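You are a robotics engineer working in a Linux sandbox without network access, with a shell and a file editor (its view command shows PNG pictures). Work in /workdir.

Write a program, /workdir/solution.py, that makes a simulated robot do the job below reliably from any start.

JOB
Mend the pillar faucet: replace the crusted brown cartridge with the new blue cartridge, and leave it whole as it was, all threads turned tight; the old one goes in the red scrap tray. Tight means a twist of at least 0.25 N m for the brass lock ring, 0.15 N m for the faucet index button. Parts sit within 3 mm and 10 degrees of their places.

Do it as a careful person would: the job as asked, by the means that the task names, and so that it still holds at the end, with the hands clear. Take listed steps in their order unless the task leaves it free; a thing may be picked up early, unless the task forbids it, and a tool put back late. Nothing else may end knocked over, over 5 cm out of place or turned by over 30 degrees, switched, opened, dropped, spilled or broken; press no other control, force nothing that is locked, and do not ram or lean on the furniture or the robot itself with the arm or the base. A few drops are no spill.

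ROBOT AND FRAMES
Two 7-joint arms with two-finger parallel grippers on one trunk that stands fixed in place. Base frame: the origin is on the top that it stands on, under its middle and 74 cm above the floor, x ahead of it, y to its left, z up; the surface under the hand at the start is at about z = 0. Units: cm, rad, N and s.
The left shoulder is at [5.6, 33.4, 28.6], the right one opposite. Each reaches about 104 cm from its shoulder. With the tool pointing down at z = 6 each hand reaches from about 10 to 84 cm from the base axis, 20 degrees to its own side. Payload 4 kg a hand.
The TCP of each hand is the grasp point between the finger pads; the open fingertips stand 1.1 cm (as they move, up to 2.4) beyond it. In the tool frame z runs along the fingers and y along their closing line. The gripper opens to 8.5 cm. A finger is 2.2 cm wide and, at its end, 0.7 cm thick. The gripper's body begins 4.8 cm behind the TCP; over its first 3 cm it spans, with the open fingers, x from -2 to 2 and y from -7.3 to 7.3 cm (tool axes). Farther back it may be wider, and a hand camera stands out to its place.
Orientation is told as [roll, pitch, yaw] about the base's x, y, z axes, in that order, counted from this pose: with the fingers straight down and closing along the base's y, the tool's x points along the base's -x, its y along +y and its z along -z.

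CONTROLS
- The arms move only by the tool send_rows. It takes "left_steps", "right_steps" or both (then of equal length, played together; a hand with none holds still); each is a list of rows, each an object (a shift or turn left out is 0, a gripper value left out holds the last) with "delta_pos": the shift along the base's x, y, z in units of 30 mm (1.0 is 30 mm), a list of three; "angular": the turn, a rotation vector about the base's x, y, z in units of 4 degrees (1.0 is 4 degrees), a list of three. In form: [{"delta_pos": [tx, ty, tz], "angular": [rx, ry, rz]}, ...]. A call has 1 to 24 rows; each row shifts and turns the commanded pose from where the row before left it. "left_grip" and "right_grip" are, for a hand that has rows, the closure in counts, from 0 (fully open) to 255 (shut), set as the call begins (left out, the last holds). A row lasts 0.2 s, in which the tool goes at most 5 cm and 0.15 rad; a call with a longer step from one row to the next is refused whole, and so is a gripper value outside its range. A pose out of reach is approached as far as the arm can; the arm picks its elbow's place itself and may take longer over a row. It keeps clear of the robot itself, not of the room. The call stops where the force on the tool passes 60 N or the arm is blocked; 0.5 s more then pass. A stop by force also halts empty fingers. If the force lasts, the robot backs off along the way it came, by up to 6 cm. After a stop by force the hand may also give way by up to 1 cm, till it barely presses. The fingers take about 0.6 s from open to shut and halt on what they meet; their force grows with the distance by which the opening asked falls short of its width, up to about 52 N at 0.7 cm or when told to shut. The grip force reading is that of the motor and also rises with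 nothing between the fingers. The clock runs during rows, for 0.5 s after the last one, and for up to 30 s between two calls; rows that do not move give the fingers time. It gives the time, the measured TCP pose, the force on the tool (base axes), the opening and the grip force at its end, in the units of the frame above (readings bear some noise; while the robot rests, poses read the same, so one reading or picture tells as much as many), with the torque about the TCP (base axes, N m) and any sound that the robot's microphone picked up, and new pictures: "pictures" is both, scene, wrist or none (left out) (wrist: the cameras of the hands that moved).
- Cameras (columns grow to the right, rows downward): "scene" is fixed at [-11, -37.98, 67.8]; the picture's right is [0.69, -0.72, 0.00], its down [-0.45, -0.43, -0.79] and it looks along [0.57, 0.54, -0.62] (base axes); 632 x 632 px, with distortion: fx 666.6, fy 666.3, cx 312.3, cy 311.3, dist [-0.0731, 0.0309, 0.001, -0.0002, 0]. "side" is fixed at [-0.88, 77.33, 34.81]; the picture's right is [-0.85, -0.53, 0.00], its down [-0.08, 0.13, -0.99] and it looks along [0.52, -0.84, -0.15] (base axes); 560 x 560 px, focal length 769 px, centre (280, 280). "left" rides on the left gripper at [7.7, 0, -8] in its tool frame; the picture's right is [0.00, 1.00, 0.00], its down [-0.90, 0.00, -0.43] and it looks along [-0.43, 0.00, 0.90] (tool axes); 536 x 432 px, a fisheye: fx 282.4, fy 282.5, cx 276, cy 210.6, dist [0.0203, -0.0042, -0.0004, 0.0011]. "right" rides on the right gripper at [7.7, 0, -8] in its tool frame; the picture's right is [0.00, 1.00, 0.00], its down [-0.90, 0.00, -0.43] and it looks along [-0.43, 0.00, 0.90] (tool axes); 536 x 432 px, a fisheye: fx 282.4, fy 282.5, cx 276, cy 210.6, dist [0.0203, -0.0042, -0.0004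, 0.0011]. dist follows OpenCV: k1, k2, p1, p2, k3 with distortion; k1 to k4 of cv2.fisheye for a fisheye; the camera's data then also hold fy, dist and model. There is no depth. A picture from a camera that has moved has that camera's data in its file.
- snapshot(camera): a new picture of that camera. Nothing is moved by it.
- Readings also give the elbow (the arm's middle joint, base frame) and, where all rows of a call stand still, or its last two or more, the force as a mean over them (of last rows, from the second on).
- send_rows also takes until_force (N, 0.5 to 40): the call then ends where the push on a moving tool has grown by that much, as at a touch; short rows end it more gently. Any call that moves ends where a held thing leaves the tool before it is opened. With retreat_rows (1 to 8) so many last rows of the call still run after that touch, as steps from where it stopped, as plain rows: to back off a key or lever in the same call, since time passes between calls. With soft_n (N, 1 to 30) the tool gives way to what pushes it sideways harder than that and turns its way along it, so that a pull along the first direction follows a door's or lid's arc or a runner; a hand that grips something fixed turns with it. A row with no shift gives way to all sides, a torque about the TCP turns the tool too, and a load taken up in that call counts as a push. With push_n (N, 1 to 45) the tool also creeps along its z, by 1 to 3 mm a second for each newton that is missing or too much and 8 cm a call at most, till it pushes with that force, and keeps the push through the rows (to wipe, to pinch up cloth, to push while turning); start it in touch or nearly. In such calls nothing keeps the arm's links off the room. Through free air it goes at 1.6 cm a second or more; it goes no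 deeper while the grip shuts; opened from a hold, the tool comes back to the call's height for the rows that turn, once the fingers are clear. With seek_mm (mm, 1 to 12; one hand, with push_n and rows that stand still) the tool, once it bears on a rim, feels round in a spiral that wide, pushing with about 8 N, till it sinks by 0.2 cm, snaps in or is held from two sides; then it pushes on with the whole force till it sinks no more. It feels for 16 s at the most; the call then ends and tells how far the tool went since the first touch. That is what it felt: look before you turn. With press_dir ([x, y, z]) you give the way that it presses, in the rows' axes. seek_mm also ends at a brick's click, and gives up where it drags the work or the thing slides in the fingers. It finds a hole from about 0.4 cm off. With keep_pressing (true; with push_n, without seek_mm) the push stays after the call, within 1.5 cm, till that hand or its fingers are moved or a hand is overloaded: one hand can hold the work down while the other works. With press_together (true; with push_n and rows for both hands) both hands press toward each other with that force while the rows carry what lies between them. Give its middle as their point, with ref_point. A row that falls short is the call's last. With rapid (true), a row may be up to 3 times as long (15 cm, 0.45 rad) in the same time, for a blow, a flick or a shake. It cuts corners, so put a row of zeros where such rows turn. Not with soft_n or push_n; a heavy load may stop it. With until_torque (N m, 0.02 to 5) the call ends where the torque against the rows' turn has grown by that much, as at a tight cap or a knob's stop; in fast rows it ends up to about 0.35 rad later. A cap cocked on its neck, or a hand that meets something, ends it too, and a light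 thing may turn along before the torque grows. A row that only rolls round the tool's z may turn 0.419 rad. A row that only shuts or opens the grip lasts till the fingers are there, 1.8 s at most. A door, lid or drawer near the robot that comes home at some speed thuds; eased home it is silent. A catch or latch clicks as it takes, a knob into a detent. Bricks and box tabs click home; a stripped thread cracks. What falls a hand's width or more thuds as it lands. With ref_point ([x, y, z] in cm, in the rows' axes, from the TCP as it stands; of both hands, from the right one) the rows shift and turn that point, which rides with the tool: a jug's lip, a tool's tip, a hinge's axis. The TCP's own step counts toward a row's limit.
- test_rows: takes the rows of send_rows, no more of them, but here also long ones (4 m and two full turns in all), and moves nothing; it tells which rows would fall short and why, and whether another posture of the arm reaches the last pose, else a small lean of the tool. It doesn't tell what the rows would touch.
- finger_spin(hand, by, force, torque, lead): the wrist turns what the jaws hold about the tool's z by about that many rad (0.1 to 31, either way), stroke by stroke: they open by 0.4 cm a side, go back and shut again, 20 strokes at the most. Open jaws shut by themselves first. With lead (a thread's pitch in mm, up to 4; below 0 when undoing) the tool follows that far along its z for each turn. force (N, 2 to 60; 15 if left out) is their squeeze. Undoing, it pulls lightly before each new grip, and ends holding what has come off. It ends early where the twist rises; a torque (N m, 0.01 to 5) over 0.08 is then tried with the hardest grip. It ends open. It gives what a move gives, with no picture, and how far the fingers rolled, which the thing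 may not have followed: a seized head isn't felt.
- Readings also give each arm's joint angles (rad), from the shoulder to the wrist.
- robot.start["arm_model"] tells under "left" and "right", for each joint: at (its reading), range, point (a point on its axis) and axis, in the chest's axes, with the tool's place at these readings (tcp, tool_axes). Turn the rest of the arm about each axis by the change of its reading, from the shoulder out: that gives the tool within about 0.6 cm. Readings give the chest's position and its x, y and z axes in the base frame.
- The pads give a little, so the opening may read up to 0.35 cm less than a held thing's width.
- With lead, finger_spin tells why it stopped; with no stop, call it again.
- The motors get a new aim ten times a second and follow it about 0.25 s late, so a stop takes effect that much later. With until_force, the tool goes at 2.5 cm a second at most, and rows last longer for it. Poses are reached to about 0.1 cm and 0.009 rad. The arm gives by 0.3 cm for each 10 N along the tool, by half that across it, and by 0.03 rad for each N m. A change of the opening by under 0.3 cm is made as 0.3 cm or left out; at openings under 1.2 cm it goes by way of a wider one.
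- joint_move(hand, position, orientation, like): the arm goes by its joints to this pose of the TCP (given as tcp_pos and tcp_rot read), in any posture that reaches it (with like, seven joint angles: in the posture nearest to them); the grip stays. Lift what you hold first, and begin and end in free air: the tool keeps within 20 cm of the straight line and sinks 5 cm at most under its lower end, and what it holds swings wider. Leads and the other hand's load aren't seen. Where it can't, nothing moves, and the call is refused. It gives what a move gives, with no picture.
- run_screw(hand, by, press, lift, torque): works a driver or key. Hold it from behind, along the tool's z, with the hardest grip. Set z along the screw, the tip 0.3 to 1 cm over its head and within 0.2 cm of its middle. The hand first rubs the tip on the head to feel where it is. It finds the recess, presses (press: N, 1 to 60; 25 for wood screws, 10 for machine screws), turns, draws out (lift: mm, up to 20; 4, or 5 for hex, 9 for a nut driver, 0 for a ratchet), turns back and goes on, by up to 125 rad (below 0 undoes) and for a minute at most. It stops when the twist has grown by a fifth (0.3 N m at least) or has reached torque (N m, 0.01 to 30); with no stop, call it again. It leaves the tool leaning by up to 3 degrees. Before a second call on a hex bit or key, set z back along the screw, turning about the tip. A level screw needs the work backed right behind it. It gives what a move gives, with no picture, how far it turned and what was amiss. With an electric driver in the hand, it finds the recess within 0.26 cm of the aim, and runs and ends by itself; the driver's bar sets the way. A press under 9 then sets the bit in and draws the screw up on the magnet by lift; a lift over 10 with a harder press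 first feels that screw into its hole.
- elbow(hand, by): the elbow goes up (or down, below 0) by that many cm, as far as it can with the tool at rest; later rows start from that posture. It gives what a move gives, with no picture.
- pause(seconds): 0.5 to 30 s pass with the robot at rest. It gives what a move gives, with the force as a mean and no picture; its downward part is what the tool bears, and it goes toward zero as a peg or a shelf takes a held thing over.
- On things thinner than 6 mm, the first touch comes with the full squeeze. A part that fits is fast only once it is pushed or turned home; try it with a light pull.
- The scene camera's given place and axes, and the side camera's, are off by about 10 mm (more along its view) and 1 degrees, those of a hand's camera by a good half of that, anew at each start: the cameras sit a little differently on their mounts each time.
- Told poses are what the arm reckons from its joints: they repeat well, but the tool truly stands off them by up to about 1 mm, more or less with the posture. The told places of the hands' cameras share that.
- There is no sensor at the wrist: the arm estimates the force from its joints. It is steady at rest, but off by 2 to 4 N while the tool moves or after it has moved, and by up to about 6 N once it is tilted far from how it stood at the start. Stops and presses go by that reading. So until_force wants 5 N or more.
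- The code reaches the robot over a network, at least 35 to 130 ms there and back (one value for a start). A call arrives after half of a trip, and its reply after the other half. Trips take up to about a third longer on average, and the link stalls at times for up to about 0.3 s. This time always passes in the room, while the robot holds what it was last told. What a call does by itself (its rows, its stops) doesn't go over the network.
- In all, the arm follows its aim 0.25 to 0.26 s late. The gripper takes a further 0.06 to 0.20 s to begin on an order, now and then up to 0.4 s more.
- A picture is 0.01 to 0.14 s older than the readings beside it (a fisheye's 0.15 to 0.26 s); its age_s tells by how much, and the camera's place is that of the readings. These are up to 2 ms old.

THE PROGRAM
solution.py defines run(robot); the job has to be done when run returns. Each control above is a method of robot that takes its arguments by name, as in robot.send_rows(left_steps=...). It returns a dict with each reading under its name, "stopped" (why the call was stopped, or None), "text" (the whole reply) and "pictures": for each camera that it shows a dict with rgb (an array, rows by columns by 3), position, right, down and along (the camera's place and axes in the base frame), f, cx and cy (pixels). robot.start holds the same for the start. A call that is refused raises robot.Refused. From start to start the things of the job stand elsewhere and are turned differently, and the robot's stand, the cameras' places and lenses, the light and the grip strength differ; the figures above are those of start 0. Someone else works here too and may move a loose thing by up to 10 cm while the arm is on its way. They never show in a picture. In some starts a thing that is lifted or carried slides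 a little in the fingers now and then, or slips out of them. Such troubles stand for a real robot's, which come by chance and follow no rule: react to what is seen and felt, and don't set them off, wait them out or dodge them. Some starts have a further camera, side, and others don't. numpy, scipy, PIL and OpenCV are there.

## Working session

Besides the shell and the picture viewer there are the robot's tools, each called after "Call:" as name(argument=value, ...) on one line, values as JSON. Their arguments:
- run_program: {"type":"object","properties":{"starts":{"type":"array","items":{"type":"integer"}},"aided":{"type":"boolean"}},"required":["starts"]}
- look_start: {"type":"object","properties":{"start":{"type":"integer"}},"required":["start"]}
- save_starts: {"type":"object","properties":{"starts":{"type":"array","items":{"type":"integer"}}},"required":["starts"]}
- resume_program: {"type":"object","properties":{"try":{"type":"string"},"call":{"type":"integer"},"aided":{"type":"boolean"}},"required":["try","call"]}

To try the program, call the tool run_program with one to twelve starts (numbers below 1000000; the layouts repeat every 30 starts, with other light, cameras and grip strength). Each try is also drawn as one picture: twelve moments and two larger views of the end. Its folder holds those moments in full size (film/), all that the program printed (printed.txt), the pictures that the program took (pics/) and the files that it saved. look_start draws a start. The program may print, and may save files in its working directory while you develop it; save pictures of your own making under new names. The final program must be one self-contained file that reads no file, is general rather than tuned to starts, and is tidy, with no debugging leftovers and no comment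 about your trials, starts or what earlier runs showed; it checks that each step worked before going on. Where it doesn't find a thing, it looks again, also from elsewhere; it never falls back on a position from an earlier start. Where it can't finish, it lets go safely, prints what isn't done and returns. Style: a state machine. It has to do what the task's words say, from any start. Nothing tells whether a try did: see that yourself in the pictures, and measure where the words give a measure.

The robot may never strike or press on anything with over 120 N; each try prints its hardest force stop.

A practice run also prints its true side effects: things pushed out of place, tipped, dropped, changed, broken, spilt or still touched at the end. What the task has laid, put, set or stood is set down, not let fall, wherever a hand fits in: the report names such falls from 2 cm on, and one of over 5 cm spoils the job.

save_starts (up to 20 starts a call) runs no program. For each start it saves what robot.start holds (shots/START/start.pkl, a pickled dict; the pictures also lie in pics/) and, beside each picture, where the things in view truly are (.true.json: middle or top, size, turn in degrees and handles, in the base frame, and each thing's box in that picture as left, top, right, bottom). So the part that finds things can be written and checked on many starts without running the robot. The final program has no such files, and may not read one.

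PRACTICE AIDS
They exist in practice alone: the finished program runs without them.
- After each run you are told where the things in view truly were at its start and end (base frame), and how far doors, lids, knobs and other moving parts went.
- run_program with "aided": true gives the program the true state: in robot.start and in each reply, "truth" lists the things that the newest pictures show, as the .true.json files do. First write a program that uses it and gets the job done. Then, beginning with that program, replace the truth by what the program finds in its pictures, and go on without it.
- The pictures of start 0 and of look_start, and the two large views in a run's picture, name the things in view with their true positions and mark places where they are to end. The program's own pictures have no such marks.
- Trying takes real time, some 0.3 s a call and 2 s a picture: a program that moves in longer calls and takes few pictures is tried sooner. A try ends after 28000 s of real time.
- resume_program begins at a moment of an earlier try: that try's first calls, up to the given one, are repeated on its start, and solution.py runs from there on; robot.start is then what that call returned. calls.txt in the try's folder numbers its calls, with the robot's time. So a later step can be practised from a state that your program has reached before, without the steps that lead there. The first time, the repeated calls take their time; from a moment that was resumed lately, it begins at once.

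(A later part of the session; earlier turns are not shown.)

View /workdir/v/a.png

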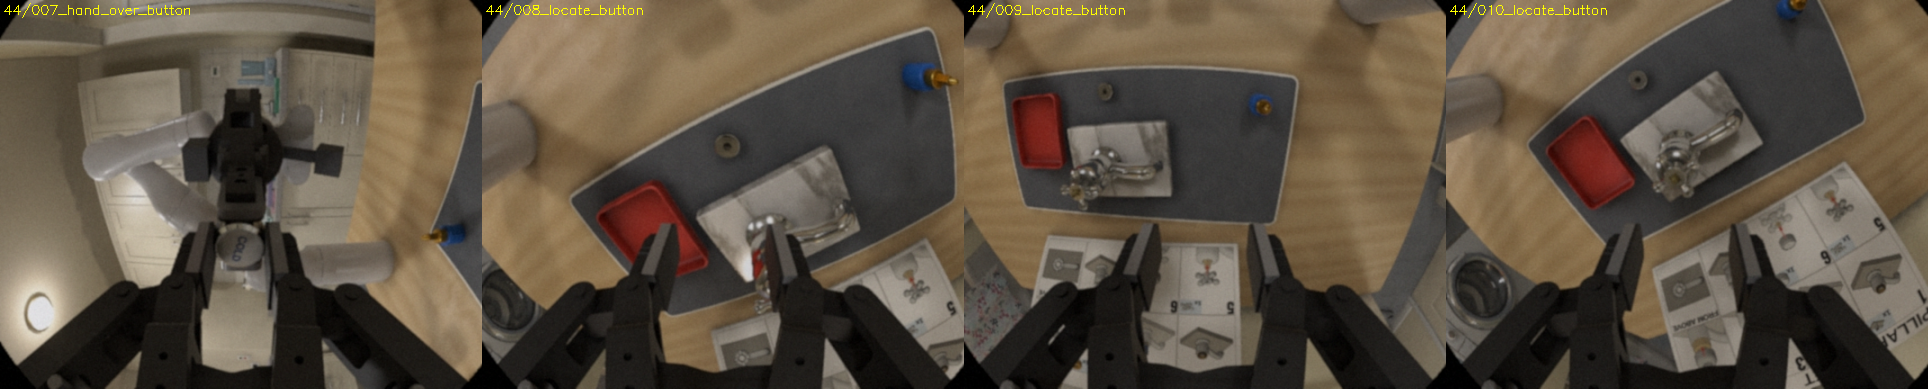

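```bash
cd /workdir && cat build.sh && wc -l src/*.py && cat src/a_head.py src/b_arm.py
```

```text
#!/bin/sh
cd /workdir
cat src/a_head.py src/b_arm.py src/d_room.py src/c_sight.py src/c_eye.py src/e_job.py > solution.py
python -c "import ast;ast.parse(open('solution.py').read())"
   97 src/a_head.py
  223 src/b_arm.py
  191 src/c_eye.py
  152 src/c_sight.py
  134 src/d_room.py
  599 src/e_job.py
 1396 total
"""Replaces the cartridge of a pillar faucet.

The right arm and its hand camera do the work; the left arm helps to stand up a part that has fallen over.
Units are cm, rad, N and N m in the base frame. A hand works with its fingers down;
"yaw" is its turn about the vertical, at which the camera sits on the side yaw + pi.
"""
import math
from dataclasses import dataclass, replace
from enum import Enum, auto
from itertools import chain

import cv2
import numpy as np
from scipy.optimize import least_squares
from scipy.spatial.transform import Rotation
import pickle, traceback  # DEV


def LOG(*a):  # DEV
    with open('my_log.txt', 'a') as f: print(*a, file=f)  # DEV


@dataclass(frozen=True)
class Part:
    label: str
    radius: float       # of its outline
    height: float
    seat: float         # height of its foot in the whole faucet
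    hold: float         # TCP over its foot while it is held
    width: float        # between the fingers while it is held
    opening: float      # of the fingers on their way to it
    face: float         # height over its foot of the face on which the fingertips feel and press it
    straddle: float     # opening of the fingers for that
    pitch: float = 0.0  # of its thread
    twist: float = 0.0  # to which it is tightened


PARTS = {
    'button': Part('index button', 1.3, 1.4, 13.7, 2.7, 2.55, 4.4, 1.4, 1.4, pitch=0.15, twist=0.27),
    'handle': Part('cross handle', 2.9, 1.8, 11.9, 2.55, 3.81, 6.5, 1.8, 1.4),
    'shroud': Part('bell shroud', 2.55, 3.0, 8.8, 2.35, 5.05, 6.8, 3.0, 2.4),
    'ring': Part('lock ring', 2.25, 1.8, 9.0, 2.45, 4.37, 6.0, 1.8, 2.8, pitch=0.2, twist=0.5),
    'old': Part('old cartridge', 1.65, 7.9, 6.8, 6.1, 2.1, 4.0, 5.0, 1.4),
    'new': Part('new cartridge', 1.65, 7.9, 6.8, 7.5, 0.88, 3.0, 5.0, 1.4),
}
CARTRIDGES = ('old', 'new')
BY_COLLAR = PARTS['old']
BY_BODY = replace(BY_COLLAR, hold=2.7, width=3.15, opening=4.8)    # a lying cartridge
BODY_RADIUS, BODY_MIDDLE, COLLAR_MIDDLE = 1.5, 1.75, 4.25
THREAD_TURNS = 4
STUD_TOP, NECK_TOP, SPOUT_TOP = 14.7, 10.0, 7.5
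BOARD_TOP, BOARD_HALF = 0.8, (26.5, 13.5)
BLOCK_TOP, BLOCK_HALF, BLOCK_SHIFT = 2.8, (8.5, 6.2), 2.0
TRAY_FLOOR, TRAY_RIM, TRAY_HALF = 1.2, 3.2, (5.0, 6.5)
TRAVEL_HEIGHT = 19.5


class Trouble(Exception):
    """A step did not go as it should."""


class Dropped(Trouble):
    """The held part has left the fingers."""


class Barred(Trouble):
    """The hand cannot take the pose that has this place and yaw."""

    def __init__(self, why, xy, yaw):
        super().__init__(why)
        self.place = np.array(xy[:2]), yaw


def wrap(angle, period=2 * math.pi):
    return (angle + period / 2) % period - period / 2


def heading(angle):
    return np.array([math.cos(angle), math.sin(angle)])


def bearing(vector):
    return math.atan2(vector[1], vector[0])


def distance(a, b):
    """Level distance between places."""
    return np.linalg.norm(np.asarray(a)[..., :2] - np.asarray(b)[..., :2], axis=-1)


def turned(points, angle):
    """Points (x, y) turned about the origin."""
    return np.asarray(points) @ np.array([heading(angle), heading(angle + math.pi / 2)])


def at(xy, z):
    return np.array([xy[0], xy[1], z], float)


# ---------------------------------------------------------------------------- arm

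TOOL_DOWN = np.diag([-1.0, 1.0, -1.0])
UP = np.array([0.0, 0.0, 1.0])
LEFT = np.array([0.0, 1.0, 0.0])
STILL = (np.zeros(3), np.zeros(3))
UPRIGHT = np.zeros(3)
SHOULDERS = {'right': np.array([6.0, -33.0, 28.6]), 'left': np.array([6.0, 33.0, 28.6])}
SHOULDER_TO_WRIST, WRIST_TO_TCP, TCP_TO_TIPS = 71.5, 31.0, 2.36
LEAST_REACH, MOST_REACH = 27.0, 67.0
FINGER_HALF_WIDTH = 1.1
YAW_RANGE = 2.5


def tool_axes(yaw, lean=UPRIGHT):
    """Axes of a tool that is turned by yaw and then tipped by the rotation vector lean."""
    return (Rotation.from_rotvec(lean) * Rotation.from_euler('z', yaw)).as_matrix() @ TOOL_DOWN


def turn_between(axes_from, axes_to):
    return Rotation.from_matrix(axes_to @ axes_from.T).as_rotvec()


def free_yaw(xy):
    """The yaw at which the right arm's last joint is in the middle of its range."""
    return bearing(np.asarray(xy)[:2] - SHOULDERS['right'][:2]) - math.pi


def within_range(xy, yaws):
    """Those of the yaws that the right hand can take at this place, as it counts them."""
    middle = free_yaw(xy)
    return [middle + wrap(yaw - middle) for yaw in yaws if abs(wrap(yaw - middle)) < YAW_RANGE]


def tipped(yaw, angle):
    """The lean that tips a hand about its closing line, away from its camera."""
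    return angle * at(heading(yaw + math.pi / 2), 0.0)


def lean_to_reach(xy):
    """The right hand stands upright, unless the place is so far that its wrist has to stay nearer."""
    shoulder = SHOULDERS['right']
    for angle in np.arange(0.0, 0.6, 0.1):
        if math.hypot(distance(xy, shoulder) - WRIST_TO_TCP * math.sin(angle),
                      TRAVEL_HEIGHT + WRIST_TO_TCP * math.cos(angle) - shoulder[2]) < SHOULDER_TO_WRIST:
            return tipped(free_yaw(xy), angle)
    raise Trouble('a place is out of reach')


class Arm:
    """One arm. Rows count from the commanded pose, so it keeps track of that: aim and aim_axes."""

    def __init__(self, robot, hand):
        self.robot, self.hand, self.reply = robot, hand, robot.start
        self.sounds = ''
        self.held_width = None
        self.yaw, self.lean = 0.0, UPRIGHT
        self.aim_at_measured()

    def read(self, name):
        return np.array(self.reply[f'{self.hand}_{name}'], float)

    @property
    def pos(self):
        return self.read('tcp_pos')

    @property
    def axes(self):
        return Rotation.from_euler('xyz', self.read('tcp_rot')).as_matrix() @ TOOL_DOWN

    @property
    def width(self):
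        return float(self.read('gripper_width'))

    @property
    def holding(self):
        return self.held_width is not None

    @property
    def push(self):
        """Force with which the tool presses down."""
        return self.read('contact_force')[2]

    @property
    def twist(self):
        """Torque with which the tool turns clockwise, seen from above."""
        return self.read('ft_torque')[2]

    def aim_at_measured(self, roll=0.0):
        """Takes over the measured pose; roll is about how far the last joint has turned meanwhile."""
        self.aim, self.aim_axes = self.pos, self.axes
        axis = np.cross(UP, -self.aim_axes[:, 2])
        sine = np.linalg.norm(axis)
        lean = axis * math.atan2(sine, -self.aim_axes[2, 2]) / max(sine, 1e-9)
        if np.linalg.norm(lean - self.lean) > 0.03:
            self.lean = lean if np.linalg.norm(lean) > 0.03 else UPRIGHT
        level = Rotation.from_rotvec(-self.lean).as_matrix() @ self.aim_axes
        self.yaw += roll + wrap(bearing(-level[:2, 0]) - self.yaw - roll)

    def call(self, control, **arguments):
        """Runs a control; true if the arm got where it was sent."""
        last_joint = self.read('joint angles')[6]
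        try:
            self.reply = getattr(self.robot, control)(**arguments)
        except self.robot.Refused as refusal:
            raise Trouble(f'a move was refused: {refusal}') from None
        self.log(control)  # DEV
        text, stopped = self.reply['text'], self.reply['stopped'] or ''
        self.sounds += ' '.join(line for line in text.split('\n') if line.startswith('heard'))
        lost = self.holding and ('left the tool' in stopped or self.width < self.held_width - 0.45)
        short = bool(stopped) or (control == 'send_rows' and 'out of reach' in text)
        if lost or (short and "on the row's line" not in stopped):
            self.aim_at_measured(self.read('joint angles')[6] - last_joint)
        if lost:
            self.held_width = None
            raise Dropped('the part slipped out of the fingers')
        return not short

    def log(self, control):  # DEV
        r = self.reply; h = self.hand  # DEV
        LOG(f"[{r['time']:.1f}] {h[0]} {getattr(self, 'note', '') or control}: p={r[h+'_tcp_pos']} rot={r[h+'_tcp_rot']} F={r[h+'_contact_force']} Tz={r[h+'_ft_torque'][2]} w={r[h+'_gripper_width']} gf={r[h+'_grip_force']} j7={r[h+'_joint angles'][6]} e={np.round(r[h+'_elbow']).astype(int).tolist()}".replace(', ', ' '))  # DEV
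        self.note = ''  # DEV
        for l in r['text'].split('\n'):  # DEV
            if not l.startswith(('left_', 'right_', 'time', 'chest')) and 'joints allow' not in l and control != 'elbow': LOG('     |', l[:150])  # DEV

    def play(self, rows, opening=None, **options):
        """Plays rows of (shift, turn); true if all of them ran to their end."""
        if opening is not None:
            options[f'{self.hand}_grip'] = int(round(np.clip(255 - opening / 8.5 * 252, 0, 255)))
            self.held_width = None
        for first in range(0, len(rows), 24):
            some = rows[first:first + 24]
            options[f'{self.hand}_steps'] = [{'delta_pos': (shift / 3).tolist(), 'angular': (turn / math.radians(4)).tolist()}
                                             for shift, turn in some]
            self.note = f"n={len(some)} d={np.round(sum(p[0] for p in some), 2).tolist()} w={sum(p[1] for p in some)[2]:.2f} o={opening}"  # DEV
            if not self.call('send_rows', **options):
                if "on the row's line" in (self.reply['stopped'] or ''):
                    along = some[0][0] / (np.linalg.norm(some[0][0]) + 1e-9)
                    self.aim = self.aim + along * np.dot(self.pos - self.aim, along)
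                    if np.linalg.norm(turn_between(self.axes, self.aim_axes)) > 0.012:
                        self.aim_axes = self.axes
                return False
            for shift, turn in some:
                self.aim = self.aim + shift
                self.aim_axes = Rotation.from_rotvec(turn).as_matrix() @ self.aim_axes
        return True

    def move(self, target=None, yaw=None, lean=None, step=4.0, rest=0, **options):
        """Goes in a straight line; what is left out stays as it is commanded. True if it got there."""
        target = self.aim if target is None else np.asarray(target, float)
        yaw = self.yaw if yaw is None else yaw
        lean = self.lean if lean is None else lean
        for _ in range(3):
            if self.play(self.rows_to(target, yaw, lean, step) + [STILL] * rest, **options):
                self.yaw, self.lean = yaw, lean
                return True
            if 'left the tool' not in (self.reply['stopped'] or ''):
                break
        return False

    def rows_to(self, target, yaw, lean, step):
        shift, roll = target - self.aim, yaw - self.yaw
        tip = np.linalg.norm(lean - self.lean) + np.linalg.norm(turn_between(self.aim_axes, tool_axes(self.yaw, self.lean)))
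        only_roll = np.linalg.norm(shift[:2]) + tip + np.linalg.norm(lean) < 1e-6 and abs(shift[2]) < 0.035 * abs(roll)
        count = max(1, math.ceil(np.linalg.norm(shift) / step - 1e-6), math.ceil((abs(roll) + tip) / (0.41 if only_roll else 0.14)))
        poses = [self.aim_axes] + [tool_axes(self.yaw + roll * k / count, self.lean + (lean - self.lean) * k / count)
                                   for k in range(1, count + 1)]
        return [(shift / count, turn_between(a, b)) for a, b in zip(poses, poses[1:])]

    def rise(self, by, **options):
        return self.move(self.aim + by * UP, **options)

    def rest(self):
        self.play([STILL] * 3)

    def set_fingers(self, opening):
        self.play([STILL], opening)

    def seize(self, part, tolerance=0.3):
        self.set_fingers(0.0)
        if abs(self.width - part.width) > tolerance:
            raise Trouble('the fingers did not close on the part')
        self.held_width = self.width

    def touch_down(self, lowest, force=6.0, step=0.2):
        """Goes down until it touches; false if nothing was met above the height lowest."""
        return not self.move(at(self.aim, lowest), step=step, until_force=force)

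    def settle(self, target):
        """Takes out what is left between the measured pose and the commanded one at the target."""
        for _ in range(2):
            miss = target - self.pos
            askew = np.linalg.norm(turn_between(self.axes, self.aim_axes)) > 0.007
            if np.linalg.norm(miss[:2]) < 0.08 and abs(miss[2]) < 0.15 and not askew:
                return
            if askew:
                self.aim_axes = self.axes
            self.move(self.aim + miss * (0.7 if np.linalg.norm(miss) < 0.25 else 1.0), rest=1)
        if np.linalg.norm(target - self.pos) > 0.35:
            raise Barred('the hand does not get to its place', target, self.yaw)

    def reach(self, target, yaw=None, lean=None, **options):
        """Goes to a pose through free air and ends with the elbow up."""
        yaw = self.yaw if yaw is None else yaw
        lean = self.lean if lean is None else lean
        shoulder = SHOULDERS[self.hand]
        for _ in range(4):
            arrived = self.move(target, yaw, lean, **options)
            if not arrived and self.reply['stopped']:
                raise Barred(self.reply['stopped'], target, yaw)
            side = heading(bearing(self.pos - WRIST_TO_TCP * self.axes[:, 2] - shoulder) + math.pi / 2)
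            if abs(np.dot((self.read('elbow') - shoulder)[:2], side)) > 6.0:
                self.call('elbow', hand=self.hand, by=40)
            if arrived:
                return
        raise Barred('a place is out of reach', target, yaw)

    def take_posture(self, target, yaw, joints):
        self.call('joint_move', hand=self.hand, position=list(target), orientation=[0.0, 0.0, yaw], like=list(joints))
        self.yaw = yaw
        self.aim_at_measured()
```

```bash
cd /workdir && cat src/d_room.py src/c_sight.py
```

```text
# ---------------------------------------------------------------------------- room to work

ALL_YAWS = np.arange(12) * math.pi / 6
FINE_YAWS = np.arange(24) * math.pi / 12
ROBOT_POSTS = [((0.0, 0.0), 7.0), (SHOULDERS['left'], 8.0), (SHOULDERS['right'], 8.0)]
LEAFLET_STEPS = [(5.0, 1.5), (12.0, 4.0), (28.0, 8.0)]     # it leans back: height, distance behind the board


@dataclass
class Pose:
    xy: np.ndarray
    yaw: float = 0.0

    def place(self, points):
        return self.xy + turned(points, self.yaw)

    def local(self, points):
        return turned(np.asarray(points) - self.xy, -self.yaw)


def box_distance(points, half):
    """Signed distance of points from a rectangle round the origin."""
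    over = np.abs(points) - half
    return np.linalg.norm(np.maximum(over, 0), axis=-1) + np.minimum(over.max(axis=-1), 0)


def hand_shape(opening):
    """The hand as upright cylinders: (toward the camera, sideways, lower end over the fingertips, radius)."""
    shape = [(7.7, 0.0, 7.9, 2.8), (0.0, 0.0, 9.9, 4.5), (4.5, 0.0, 10.4, 2.5), (0.0, 0.0, 25.0, 4.5)]
    for side in (-1, 1):
        shape += [(along, side * (opening / 2 + 0.5), 0.0, 0.75) for along in (-0.55, 0.55)]
        shape += [(0.0, side * (opening / 2 + 1.4), 3.6, 1.5),
                  (0.0, side * (opening / 4 + 3.3), 6.4, 2.0), (0.0, side * 2.0, 6.9, 2.0)]
    return np.array(shape)


class Bench:
    """Where things were last seen. The faucet's yaw is that of its spout, the board's that of its length."""

    def __init__(self):
        self.board = self.faucet = self.tray = None
        self.loose = {}
        self.mounted = []   # parts on the faucet, but for the one in turn
        self.barred = []    # poses that the hand could not take

    def off_block(self, points):
        return box_distance(self.faucet.local(points) - (BLOCK_SHIFT, 0.0), BLOCK_HALF)

    def floor(self, xy):
        """Height of the surface on which a thing at this place stands."""
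        if self.off_block(xy) < 0:
            return BLOCK_TOP
        if self.tray and box_distance(self.tray.local(xy), TRAY_HALF) < 0:
            return TRAY_FLOOR
        return BOARD_TOP if box_distance(self.board.local(xy), BOARD_HALF) < 0 else 0.0

    def gaps(self, points, without=None):
        """For each obstacle, its top and the distance of the points from it."""
        from_pillar = distance(points, self.faucet.xy)
        found = [(PARTS[name].seat + PARTS[name].height, from_pillar - (0.7 if name in CARTRIDGES else PARTS[name].radius))
                 for name in self.mounted]
        found += [(NECK_TOP, from_pillar - 2.8),
                  (SPOUT_TOP, box_distance(self.faucet.local(points) - (5.0, 0.0), (5.0, 1.2))),
                  (BLOCK_TOP, self.off_block(points))]
        found += [(top, self.board.local(points)[..., 1] + BOARD_HALF[1] + behind) for top, behind in LEAFLET_STEPS]
        found += [(math.inf, distance(points, place) - radius) for place, radius in ROBOT_POSTS]
        if self.tray:
            found.append((TRAY_RIM, np.abs(box_distance(self.tray.local(points), TRAY_HALF))))
        return found + [(self.floor(pose.xy) + PARTS[name].height, distance(points, pose.xy) - PARTS[name].radius)
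                        for name, pose in self.loose.items() if name != without]

    def clearance(self, xy, height, yaw, opening, without=None, lean=UPRIGHT):
        """Least gap between the hand and the things while its TCP comes down to this height."""
        shape = hand_shape(opening)
        ends = (Rotation.from_rotvec(lean) * Rotation.from_euler('z', yaw + math.pi)).apply(shape[:, :3])
        gaps = [np.where(height - TCP_TO_TIPS + ends[:, 2] < top + 0.3, gap - shape[:, 3], np.inf).min(axis=-1)
                for top, gap in self.gaps(np.asarray(xy)[..., None, :] + ends[:, :2], without)]
        return np.min(gaps + [distance(xy, pose.xy) - 3.0 for pose in self.barred if abs(wrap(yaw - pose.yaw)) < 0.5], axis=0)

    def way_is_clear(self, start, end):
        """Whether the hand can go straight from one pose to the other at the height of travel."""
        return all(self.clearance(start.xy + share * (end.xy - start.xy), TRAVEL_HEIGHT,
                                  start.yaw + share * (end.yaw - start.yaw), 6.0) > -0.5 for share in np.linspace(0.05, 0.95, 19))

    def best_yaw(self, xy, height, options, opening, without=None):
        """Of the options, a yaw that leaves the hand room and has the camera toward the robot if it can."""
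        return max(within_range(xy, options),
                   key=lambda yaw: min(self.clearance(xy, height, yaw, opening, without), 2.0) - 0.2 * abs(yaw + 0.5))

    def best_lean(self, xy, height, opening, without):
        """Yaw and lean for a narrow place. The hand tips toward its camera where that gives it room."""
        options = [(yaw, tipped(yaw, -angle)) for angle in (0.0, 0.25, 0.45) for yaw in within_range(xy, FINE_YAWS)]
        return max(options, key=lambda option: min(self.clearance(xy, height, option[0], opening, without, option[1]), 1.5)
                   - 1.2 * np.linalg.norm(option[1]) - 0.05 * abs(option[0] + 0.5))

    def open_yaws(self, xy, height, opening, without=None):
        """The yaws, in fine steps, at which the hand has room over this place."""
        return [yaw for yaw in within_range(xy, FINE_YAWS) if self.clearance(xy, height, yaw, opening, without) > 0.5]

    def vantage(self, xy):
        """The nearest place toward the board's middle over which the hand can turn freely."""
        places = np.linspace(xy, self.board.xy, 20)
        return next((place for place in places if LEAST_REACH < distance(place, SHOULDERS['right']) < MOST_REACH - 1.0
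                     and len(self.open_yaws(place, TRAVEL_HEIGHT, 6.8)) >= 12), places[-1])

    def spot_scores(self, spots, name, yaws, lean=UPRIGHT, hand='right'):
        """How good each spot is for the part to stand on and be taken from again; -inf where it can't."""
        part = PARTS[name]
        room = np.min([*(gap for _, gap in self.gaps(spots, name)), box_distance(self.tray.local(spots), TRAY_HALF)], axis=0) - part.radius
        gap = np.max([self.clearance(spots, BOARD_TOP + part.hold, yaw, part.opening, name, lean) for yaw in yaws], axis=0)
        if name == 'new':
            room_to_look = np.minimum(distance(spots, SHOULDERS['left']), 22.0)
        else:
            room_to_look = np.minimum(distance(spots, self.loose['new'].xy), 10.0) if 'new' in self.loose else 0.0
        wrists = spots - WRIST_TO_TCP * tool_axes(0.0, lean)[:2, 2]
        reaches = [distance(wrists, SHOULDERS[hand]), distance(spots, SHOULDERS['right'])]
        near, far = np.min(reaches, axis=0), np.max(reaches, axis=0)
        score = (np.minimum(room, 3.2) + np.minimum(gap, 1.8) + 0.5 * room_to_look
                 - 2.0 * np.maximum(far - MOST_REACH + 2.0, 0) - 0.02 * distance(spots, self.faucet.xy))
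        return np.where((room > 0.7) & (gap > 0.5) & (near > LEAST_REACH) & (far < MOST_REACH), score, -np.inf)

    def tray_spot(self):
        """The tray's middle, or a little beyond it where the arm would have to fold too far."""
        outward = self.tray.xy - SHOULDERS['right'][:2]
        return self.tray.xy + np.clip(LEAST_REACH - np.linalg.norm(outward), 0.0, 2.0) * heading(bearing(outward))

    def free_spot(self, name, yaws, lean=UPRIGHT, hand='right'):
        spots = self.board.place(np.stack(np.meshgrid(np.arange(-22.5, 23), np.arange(-9.5, 10)), axis=-1).reshape(-1, 2))
        scores = self.spot_scores(spots, name, yaws, lean, hand)
        if scores.max() == -np.inf:
            raise Trouble('there is no free place on the board')
        return spots[np.argmax(scores)]


# ---------------------------------------------------------------------------- pictures

@dataclass
class Outline:
    """Edge points of a level shape, with unit steps from its strong to its weak side in the channel."""
    points: np.ndarray
    steps: np.ndarray
    channel: str = 'light'  # empty: any change of colour
    wall: float = 0.0   # depth of the wall under it, whose foot is the edge where it faces the camera

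    def __add__(self, other):
        return Outline(np.vstack([self.points, other.points]), np.vstack([self.steps, other.steps]), self.channel)

    def __neg__(self):
        return Outline(self.points, -self.steps, self.channel)

    def at(self, pose, z, camera):
        """The points and steps in the base frame."""
        points, steps = pose.place(self.points), turned(self.steps, pose.yaw)
        facing = np.sum((camera[:2] - points) * steps, axis=1, keepdims=True) > 0
        return np.hstack([points, z - self.wall * facing]), np.hstack([steps, 0.0 * facing])


def circle(radius, count=48, **how):
    steps = np.array([heading(2 * math.pi * k / count) for k in range(count)])
    return Outline(radius * steps, steps, **how)


def rectangle(half, corner, spacing, middle=(0.0, 0.0), **how):
    points, steps = [], []
    for side in range(4):
        out, along = heading(side * math.pi / 2), heading((side + 1) * math.pi / 2)
        length = half[(side + 1) % 2] - corner
        for place in np.linspace(-length, length, round(2 * length / spacing) + 1):
            points.append(middle + half[side % 2] * out + place * along)
            steps.append(out)
    return Outline(np.array(points), np.array(steps), **how)


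def grid(middle, cells, cell):
    span = np.arange(-cells, cells + 1) * cell
    return middle + np.stack(np.meshgrid(span, span, indexing='ij'), axis=-1)


def sample(image, pixels):
    """The image's values at these (column, row) places; NaN beyond its border."""
    flat = np.asarray(pixels, np.float32).reshape(-1, pixels.shape[-2], 2)
    return cv2.remap(image, flat, None, cv2.INTER_LINEAR, borderValue=math.nan).reshape(pixels.shape[:-1])


class View:
    """A picture of the hand camera. mount is how the camera stands off its told place: shift and turn."""

    def __init__(self, picture, mount):
        self.mount = mount
        self.told_place = np.array(picture['position'], float)
        self.told_axes = Rotation.from_matrix([picture['right'], picture['down'], picture['along']]).as_matrix()
        self.focal = np.array([picture['f'], picture['fy']])
        self.centre = np.array([picture['cx'], picture['cy']])
        self.distortion = np.array(picture['dist'], float)
        red, green, blue = np.moveaxis(cv2.GaussianBlur(picture['rgb'].astype(np.float32), (0, 0), 0.6), -1, 0)
        light = (red + green + blue) / 3
        self.channels = {'light': light, 'pale': red, 'red': red - (green + blue) / 2, 'blue': blue - red,
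                         'brass': red - blue, 'olive': cv2.GaussianBlur(2 * green - red - blue, (0, 0), 0.8)}

    @property
    def place(self):
        return self.told_place + self.mount[:3] @ self.told_axes

    @property
    def axes(self):
        return Rotation.from_rotvec(self.mount[3:]).as_matrix() @ self.told_axes

    def project(self, points):
        seen = (points - self.place) @ self.axes.T
        aside = np.linalg.norm(seen[..., :2], axis=-1, keepdims=True) + 1e-9
        angle = np.arctan2(aside, seen[..., 2:])
        bent = angle * np.polyval([*self.distortion[::-1], 1.0], angle ** 2)
        return self.centre + self.focal * seen[..., :2] * bent / aside

    def values(self, channel, places, z):
        """What the picture shows at these (x, y) places and heights."""
        x, y, z = np.broadcast_arrays(places[..., 0], places[..., 1], z)
        return sample(self.channels[channel], self.project(np.stack([x, y, z], axis=-1)))

    def tint(self, channel, places, z):
        """The strength of a colour, whatever the light."""
        return np.nan_to_num(self.values(channel, places, z) / (self.values('light', places, z) + 15))

    def search(self, outline, z, near, reach, yaws=(0.0,), cell=0.1, allowed=None):
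        """The pose within reach of near at which the outline lies best on edges, and how well (0 to 1)."""
        size, cells = math.ceil(np.linalg.norm(outline.points, axis=1).max() / cell) + 1, math.ceil(reach / cell)
        places = grid(near, cells, cell)
        valid = True if allowed is None else allowed(places)
        # Slopes are complex numbers; squared, they no longer tell which side of an edge is the strong one.
        channels, power = ((outline.channel,), 1) if outline.channel else (('light', 'red', 'blue'), 2)
        light, *plans = (cv2.GaussianBlur(self.values(channel, grid(near, cells + size, cell), z), (5, 5), 1.0)
                         for channel in ('light', *channels))
        slope = sum(np.dot(np.nan_to_num(np.gradient(plan) / (light + 15)).transpose(1, 2, 0), (1, 1j)) ** power for plan in plans)
        slope /= np.abs(slope) + 0.03 ** power
        best = None, -1.0
        for yaw in yaws:
            kernel = np.zeros((2 * size + 1, 2 * size + 1), complex)
            np.add.at(kernel, tuple(np.rint(turned(outline.points, yaw) / cell + size).astype(int).T),
                      (-turned(outline.steps, yaw) @ (1, 1j)) ** power / len(outline.points))
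            fit = valid * cv2.matchTemplate(*(np.dstack([a.real, a.imag]).astype(np.float32) for a in (slope, kernel)), cv2.TM_CCORR)
            if fit.max() > best[1]:
                best = Pose(places.reshape(-1, 2)[np.argmax(fit)], yaw), float(fit.max())
        return best

    def trace(self, outline, pose, z, reach):
        """Edges within reach (pixels) of the outline: which points have one, where, and across which line."""
        points, steps = outline.at(pose, z, self.place)
        pixels = self.project(points)
        along = self.project(points + 0.01 * np.cross(UP, steps)) - pixels
        along /= np.linalg.norm(along, axis=1, keepdims=True)
        across = along[:, ::-1] * (1, -1)
        across *= np.sign(np.sum(across * (self.project(points + 0.01 * steps) - pixels), axis=1, keepdims=True))
        offsets = np.arange(-reach - 1, reach + 1.1, 0.25)
        lines = pixels[:, None] + offsets[:, None] * across[:, None]
        values = np.mean([sample(self.channels[outline.channel], lines + side * along[:, None]) for side in (-1, 0, 1)], axis=0)
        fall = np.nan_to_num(values[:, :-6] - values[:, 6:], nan=-1.0)
        rows, peak = np.arange(len(fall)), np.argmax(fall, axis=1)
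        inner = np.clip(peak, 1, fall.shape[1] - 2)
        before, top, after = (fall[rows, inner + k] for k in (-1, 0, 1))
        offset = offsets[inner + 3] + 0.125 * (before - after) / np.minimum(before - 2 * top + after, -1e-6)
        edges = pixels + np.clip(offset, -reach, reach)[:, None] * across
        found = (peak == inner) & (top > 0.09 * (sample(self.channels['light'], edges[None])[0] + 15))
        return found, edges[found], across[found]

    def misses(self, outline, pose, z, traced):
        """By how many pixels each traced edge lies beyond the outline."""
        found, edges, across = traced
        return np.sum((edges - self.project(outline.at(pose, z, self.place)[0][found])) * across, axis=1)

    def refine(self, outline, pose, z, turns=True, reaches=(4.0, 2.0)):
        """The pose that puts the outline on the edges near it, and the share of it that then lies on one."""
        state = np.array([*pose.xy, pose.yaw, 0.0])
        for reach in reaches:
            traced = self.trace(outline, Pose(state[:2], state[2]), z, reach)
            if traced[0].sum() < 8:
                return pose, 0.0

            def residuals(s):
                return np.append(self.misses(outline, Pose(s[:2], s[2]), z, traced) - s[3],
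                                 [0.3 * s[3], (0.1 if turns else 1e3) * (s[2] - pose.yaw)])
            fit = least_squares(residuals, state, loss='cauchy', f_scale=0.15 * reach + 0.1)
            state = fit.x
        self.last = state, fit.fun  # DEV
        return Pose(state[:2], state[2]), float(np.sum(np.abs(fit.fun[:-2]) < 0.8) / len(outline.points))
```

```bash
cd /workdir && cat src/c_eye.py
```

```text
# ---------------------------------------------------------------------------- finding things

@dataclass(frozen=True)
class Mark:
    """The outline by which a thing is known."""
    outline: Outline
    height: float       # over the thing's foot
    least_fit: float
    cell: float = 0.1
    swing: float = 0.0  # turn to either side within which it shows all its looks

    def find(self, view, floor, near, reach, swing=math.pi, allowed=None, slack=0.0):
        """The thing's pose within reach and swing of the pose near, or None."""
        step = 1.5 * self.cell / np.linalg.norm(self.outline.points, axis=1).max()
        count = math.ceil(min(swing, self.swing) / step)
        z = floor + self.height
        pose, fit = view.search(self.outline, z, near.xy, reach, near.yaw + step * np.arange(-count, count + 1), self.cell, allowed)
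        self.note(view, pose, fit)  # DEV
        if fit < self.least_fit - slack:
            return None
        return view.refine(self.outline, pose, z, turns=count > 0)[0] if self.outline.channel else pose

    def note(self, view, pose, fit):  # DEV
        LOG('     find', [k for k, m in MARKS.items() if m is self][0], np.round(pose.xy, 2), round(pose.yaw, 2), f'fit {fit:.2f}', '' if fit >= self.least_fit else 'NO')  # DEV


def lying_cartridge():
    """The flanks and shoulders of a cartridge that lies along x, with its collar at the origin."""
    flanks = [(x, radius) for start, end, radius in ((-4.0, -0.9, 1.55), (-0.6, 0.6, 1.05), (0.9, 2.4, 0.52), (2.7, 3.5, 0.28))
              for x in np.arange(start, end + 0.01, 0.15)]
    shoulders = [(x, y) for x, ys in ((-4.35, (0.15, 0.45, 0.75, 1.05)), (-0.75, (1.2, 1.35)), (0.75, (0.65, 0.8))) for y in ys]
    points, steps = np.array(flanks + shoulders), np.array([(0.0, 1.0)] * len(flanks) + [(1.0, 0.0)] * len(shoulders))
    return Outline(points, steps, channel='') + Outline(points * (1, -1), steps)


MARKS = {
    'board': Mark(-rectangle((26.1, 13.1), 1.5, 0.7), BOARD_TOP, 0.4, cell=0.4, swing=0.6),
    'faucet': Mark(rectangle(BLOCK_HALF, 0.5, 0.3, (BLOCK_SHIFT, 0.0), wall=1.7), 1.85, 0.52, cell=0.2, swing=math.pi / 2),
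    'tray': Mark(rectangle(TRAY_HALF, 1.2, 0.4, channel='red', wall=2.0), 2.4, 0.6, cell=0.3, swing=math.pi / 2),
    'button': Mark(circle(1.1), 1.4, 0.66),
    'handle': Mark(circle(1.2, 24) + -rectangle((0.52, 0.52), 0.12, 0.13), 1.8, 0.57, swing=math.pi / 4),
    'shroud': Mark(-circle(1.12), 3.0, 0.7),
    'ring': Mark(circle(2.15, channel='brass') + -circle(1.12, 24), 1.8, 0.58),
    'new': Mark(circle(1.03, channel='brass'), 5.0, 0.45),
    'old': Mark(circle(1.03, channel='olive'), 5.0, 0.5),
    'fallen button': Mark(-circle(1.08), 1.4, 0.6),
    'fallen shroud': Mark(circle(2.35, channel=''), 2.9, 0.6),
    'fallen ring': Mark(-circle(1.12, channel='brass'), 0.2, 0.6),
    'fallen old': Mark(lying_cartridge(), 1.8, 0.5, cell=0.15, swing=math.pi),
    'fallen new': Mark(lying_cartridge(), BODY_RADIUS, 0.55, cell=0.15, swing=math.pi),
}
LOOKS = {'button': ('fallen button', 'button'), 'handle': ('handle',), 'shroud': ('shroud', 'fallen shroud'),
         'ring': ('fallen ring', 'ring'), 'old': ('fallen old', 'old'), 'new': ('fallen new', 'new')}   # the more telling one first
COLOURS = {'new': ('blue', 0.45, 3.0), 'old': ('olive', 0.12, 0.3)}
BUTTON_SEAT = PARTS['button'].seat
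LABEL_HEIGHT, LABEL_HALF_ANGLE, LABEL_TURN = 2.05, 0.6, math.pi / 2


def find_whole_faucet(view, near):
    """The block looks the same from both ends; the button tells on which side the pillar stands."""
    block = MARKS['faucet'].find(view, BOARD_TOP, Pose(near, math.pi / 2), 22.0)
    if block is None:
        return None
    ends = [block, Pose(block.place((2 * BLOCK_SHIFT, 0.0)), block.yaw + math.pi)]
    return next((pose for pose in ends if MARKS['button'].find(view, BUTTON_SEAT, pose, 1.5)), None)


def find_part(view, bench, look, near, reach, not_at=()):
    """A part that has this look within reach of the pose near, and not where something else is known to be."""
    name, mark, floor = look.split()[-1], MARKS[look], bench.floor(near.xy)
    level = floor + mark.height

    def allowed(places):
        free = bench.board.local(places)[..., 1] > -BOARD_HALF[1] - 6.0
        for other, pose in bench.loose.items():
            free &= (other == name) | (distance(places, pose.xy) > PARTS[other].radius + 0.5)
        for xy in not_at:
            free &= distance(places, xy) > 1.5
        for z in np.linspace(level, NECK_TOP, 5):
            pillar = view.place[:2] + (bench.faucet.xy - view.place[:2]) * (view.place[2] - level) / (view.place[2] - z)
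            free &= distance(places, pillar) > 3.0
        if name in COLOURS:
            channel, least, size = COLOURS[name]
            coloured = view.tint(channel, places, min(level, floor + 2.5) if name == 'new' else level) > least
            free &= cv2.blur(coloured.astype(np.float32), (round(size / mark.cell),) * 2) > 0.05
        return free
    return mark.find(view, floor, near, reach, allowed=allowed)


def agreed_pose(views, bench, look, near):
    """The pose of a part with this look on which most of the views agree, or None.

    A mark that is taken at a wrong height falls on another place in each view, which tells a part's two ends apart.
    """
    for reach in (3.5, 2.0):
        poses = [pose for pose in (find_part(view, bench, look, near, reach) for view in views) if pose]
        if not poses:
            return None
        near = Pose(np.median([pose.xy for pose in poses], axis=0), poses[0].yaw)
    apart = 0.7 if look in ('fallen old', 'fallen new') else 0.3
    period = 2 * (MARKS[look].swing or math.pi)
    same = max(([other for other in poses if distance(pose.xy, other.xy) < apart and abs(wrap(pose.yaw - other.yaw, period)) < 0.2]
                for pose in poses), key=len)
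    LOG('     agree', look, len(same), 'of', len(views), np.round([p.xy for p in poses], 2).tolist())  # DEV
    if len(same) <= max(len(views) / 2, 1):
        return None
    turn = np.mean([wrap(pose.yaw - same[0].yaw, period) for pose in same])
    return Pose(np.mean([pose.xy for pose in same], axis=0), same[0].yaw + turn)


def cross_bearings(views, places):
    """Where the lines of sight to the places meet. Along such a line a collar's foot may pass for its top."""
    along = np.array([heading(bearing(place - view.place[:2])) for view, place in zip(views, places)])
    lines = np.vstack([turned(along, math.pi / 2), 0.15 * along])
    wanted = np.sum(lines * np.vstack([places, places]), axis=1)
    xy = np.linalg.lstsq(lines, wanted, rcond=None)[0]
    LOG('     cross', np.round(xy, 2), np.round(lines @ xy - wanted, 2))  # DEV
    if np.abs(lines @ xy - wanted).max() > 0.35:
        raise Trouble('the views of the new cartridge do not agree')
    return xy


def cartridge_yaw(views, xy, floor):
    """The new cartridge's yaw, from the white lettering on its side; None if that isn't seen."""
    angles = np.arange(72) * math.pi / 36
    rim = xy + BODY_RADIUS * np.array([heading(angle) for angle in angles])
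    heights = floor + LABEL_HEIGHT + np.array([-0.7, -0.55, -0.15, 0.0, 0.15, 0.55, 0.7])[:, None]
    total, weights = np.zeros(72), np.full(72, 0.02)
    for view in views:
        pale = view.values('pale', rim[None], heights)
        streak = (pale[2:5].mean(axis=0) - np.maximum(pale[:2].mean(axis=0), pale[5:].mean(axis=0))) / (pale.mean(axis=0) + 15)
        weight = np.maximum(np.cos(angles - bearing(view.place[:2] - xy)) - 0.45, 0) * np.isfinite(streak)
        total += weight * np.clip(np.nan_to_num(streak), 0, 0.2)
        weights += weight
    nearness = np.clip((LABEL_HALF_ANGLE + 0.15 - np.abs(wrap(angles[:, None] - angles))) / 0.3, 0, 1)
    lettering = nearness @ (total / weights) / nearness.sum(axis=1)
    LOG('     label', np.round(lettering[::3] * 100).astype(int))  # DEV
    return angles[np.argmax(lettering)] - LABEL_TURN if lettering.max() > 0.03 else None


class Eye:
    """The hand camera, and how it sits on its mount."""

    def __init__(self, arm):
        self.arm, self.mount = arm, np.zeros(6)
        self.count, self.known = 0, {}  # DEV

    def look(self):
        self.arm.rest()
        reply = self.arm.robot.snapshot(camera=self.arm.hand)
        self.save(reply)  # DEV
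        return View(reply['pictures'][self.arm.hand], self.mount)

    def save(self, r):  # DEV
        d = dict(r['pictures']['right']); d.update(tcp=self.arm.pos, R=self.arm.axes, truth=r.get('truth'), w=self.arm.width, mount=self.mount.copy())  # DEV
        pickle.dump(d, open(f'my_{self.count:03d}_{self.tag}.pkl', 'wb')); LOG('   look', self.count); self.count += 1  # DEV
        for t in r.get('truth') or []:  # DEV
            if 'centre' in t and 'yaw' in t:  # DEV
                old = self.known.get(t['name'])  # DEV
                if old is None or np.abs(np.array(old['centre']) - t['centre']).max() > 0.15 or abs(old['yaw'] - t['yaw']) > 1.5 or abs(old['tilt'] - t['tilt']) > 1.5:  # DEV
                    LOG('     T', t['name'], t['centre'], t['yaw'], 'tilt', t['tilt']); self.known[t['name']] = t  # DEV

    def calibrate(self, views, near):
        """Fits the mount and the faucet's pose to the block's and the button's edges in all views."""
        self.mount[:] = 0.0
        marks = [(MARKS['faucet'], BOARD_TOP), (MARKS['button'], BUTTON_SEAT)]
        state = np.array([*self.mount, *near.xy, near.yaw, 0.0, 0.0])

        def residuals(s):
            self.mount[:] = s[:6]
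            misses = np.concatenate([view.misses(outline, Pose(s[6:8], s[8]), z, traced) - s[9 + index]
                                     for view, outline, z, index, traced in sights])
            return np.concatenate([np.sign(misses) * spread * np.sqrt(np.log1p((misses / spread) ** 2)),
                                   0.5 * s[:3], 500 * s[3:6], 2 * s[9:]])
        for reach, spread in ((5.0, 3.0), (3.0, 0.5), (2.0, 0.5)):
            sights = []
            for view in views:
                for index, (mark, floor) in enumerate(marks):
                    pose = mark.find(view, floor, near, 2.5, swing=0.06, slack=0.2) if spread > 1 else Pose(state[6:8], state[8])
                    if pose is None:
                        raise Trouble('the faucet is not seen from all sides')
                    z = floor + mark.height
                    sights.append((view, mark.outline, z, index, view.trace(mark.outline, pose, z, reach)))
            state = least_squares(residuals, state, x_scale='jac').x
        share = np.sum(np.abs(residuals(state)) < 0.6) / sum(len(sight[1].points) for sight in sights)
        LOG('   calibrated', np.round(state, 3), f'share {share:.2f}')  # DEV
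        if share < 0.55:
            raise Trouble('the views of the faucet do not agree')
        return Pose(state[6:8], state[8])
```

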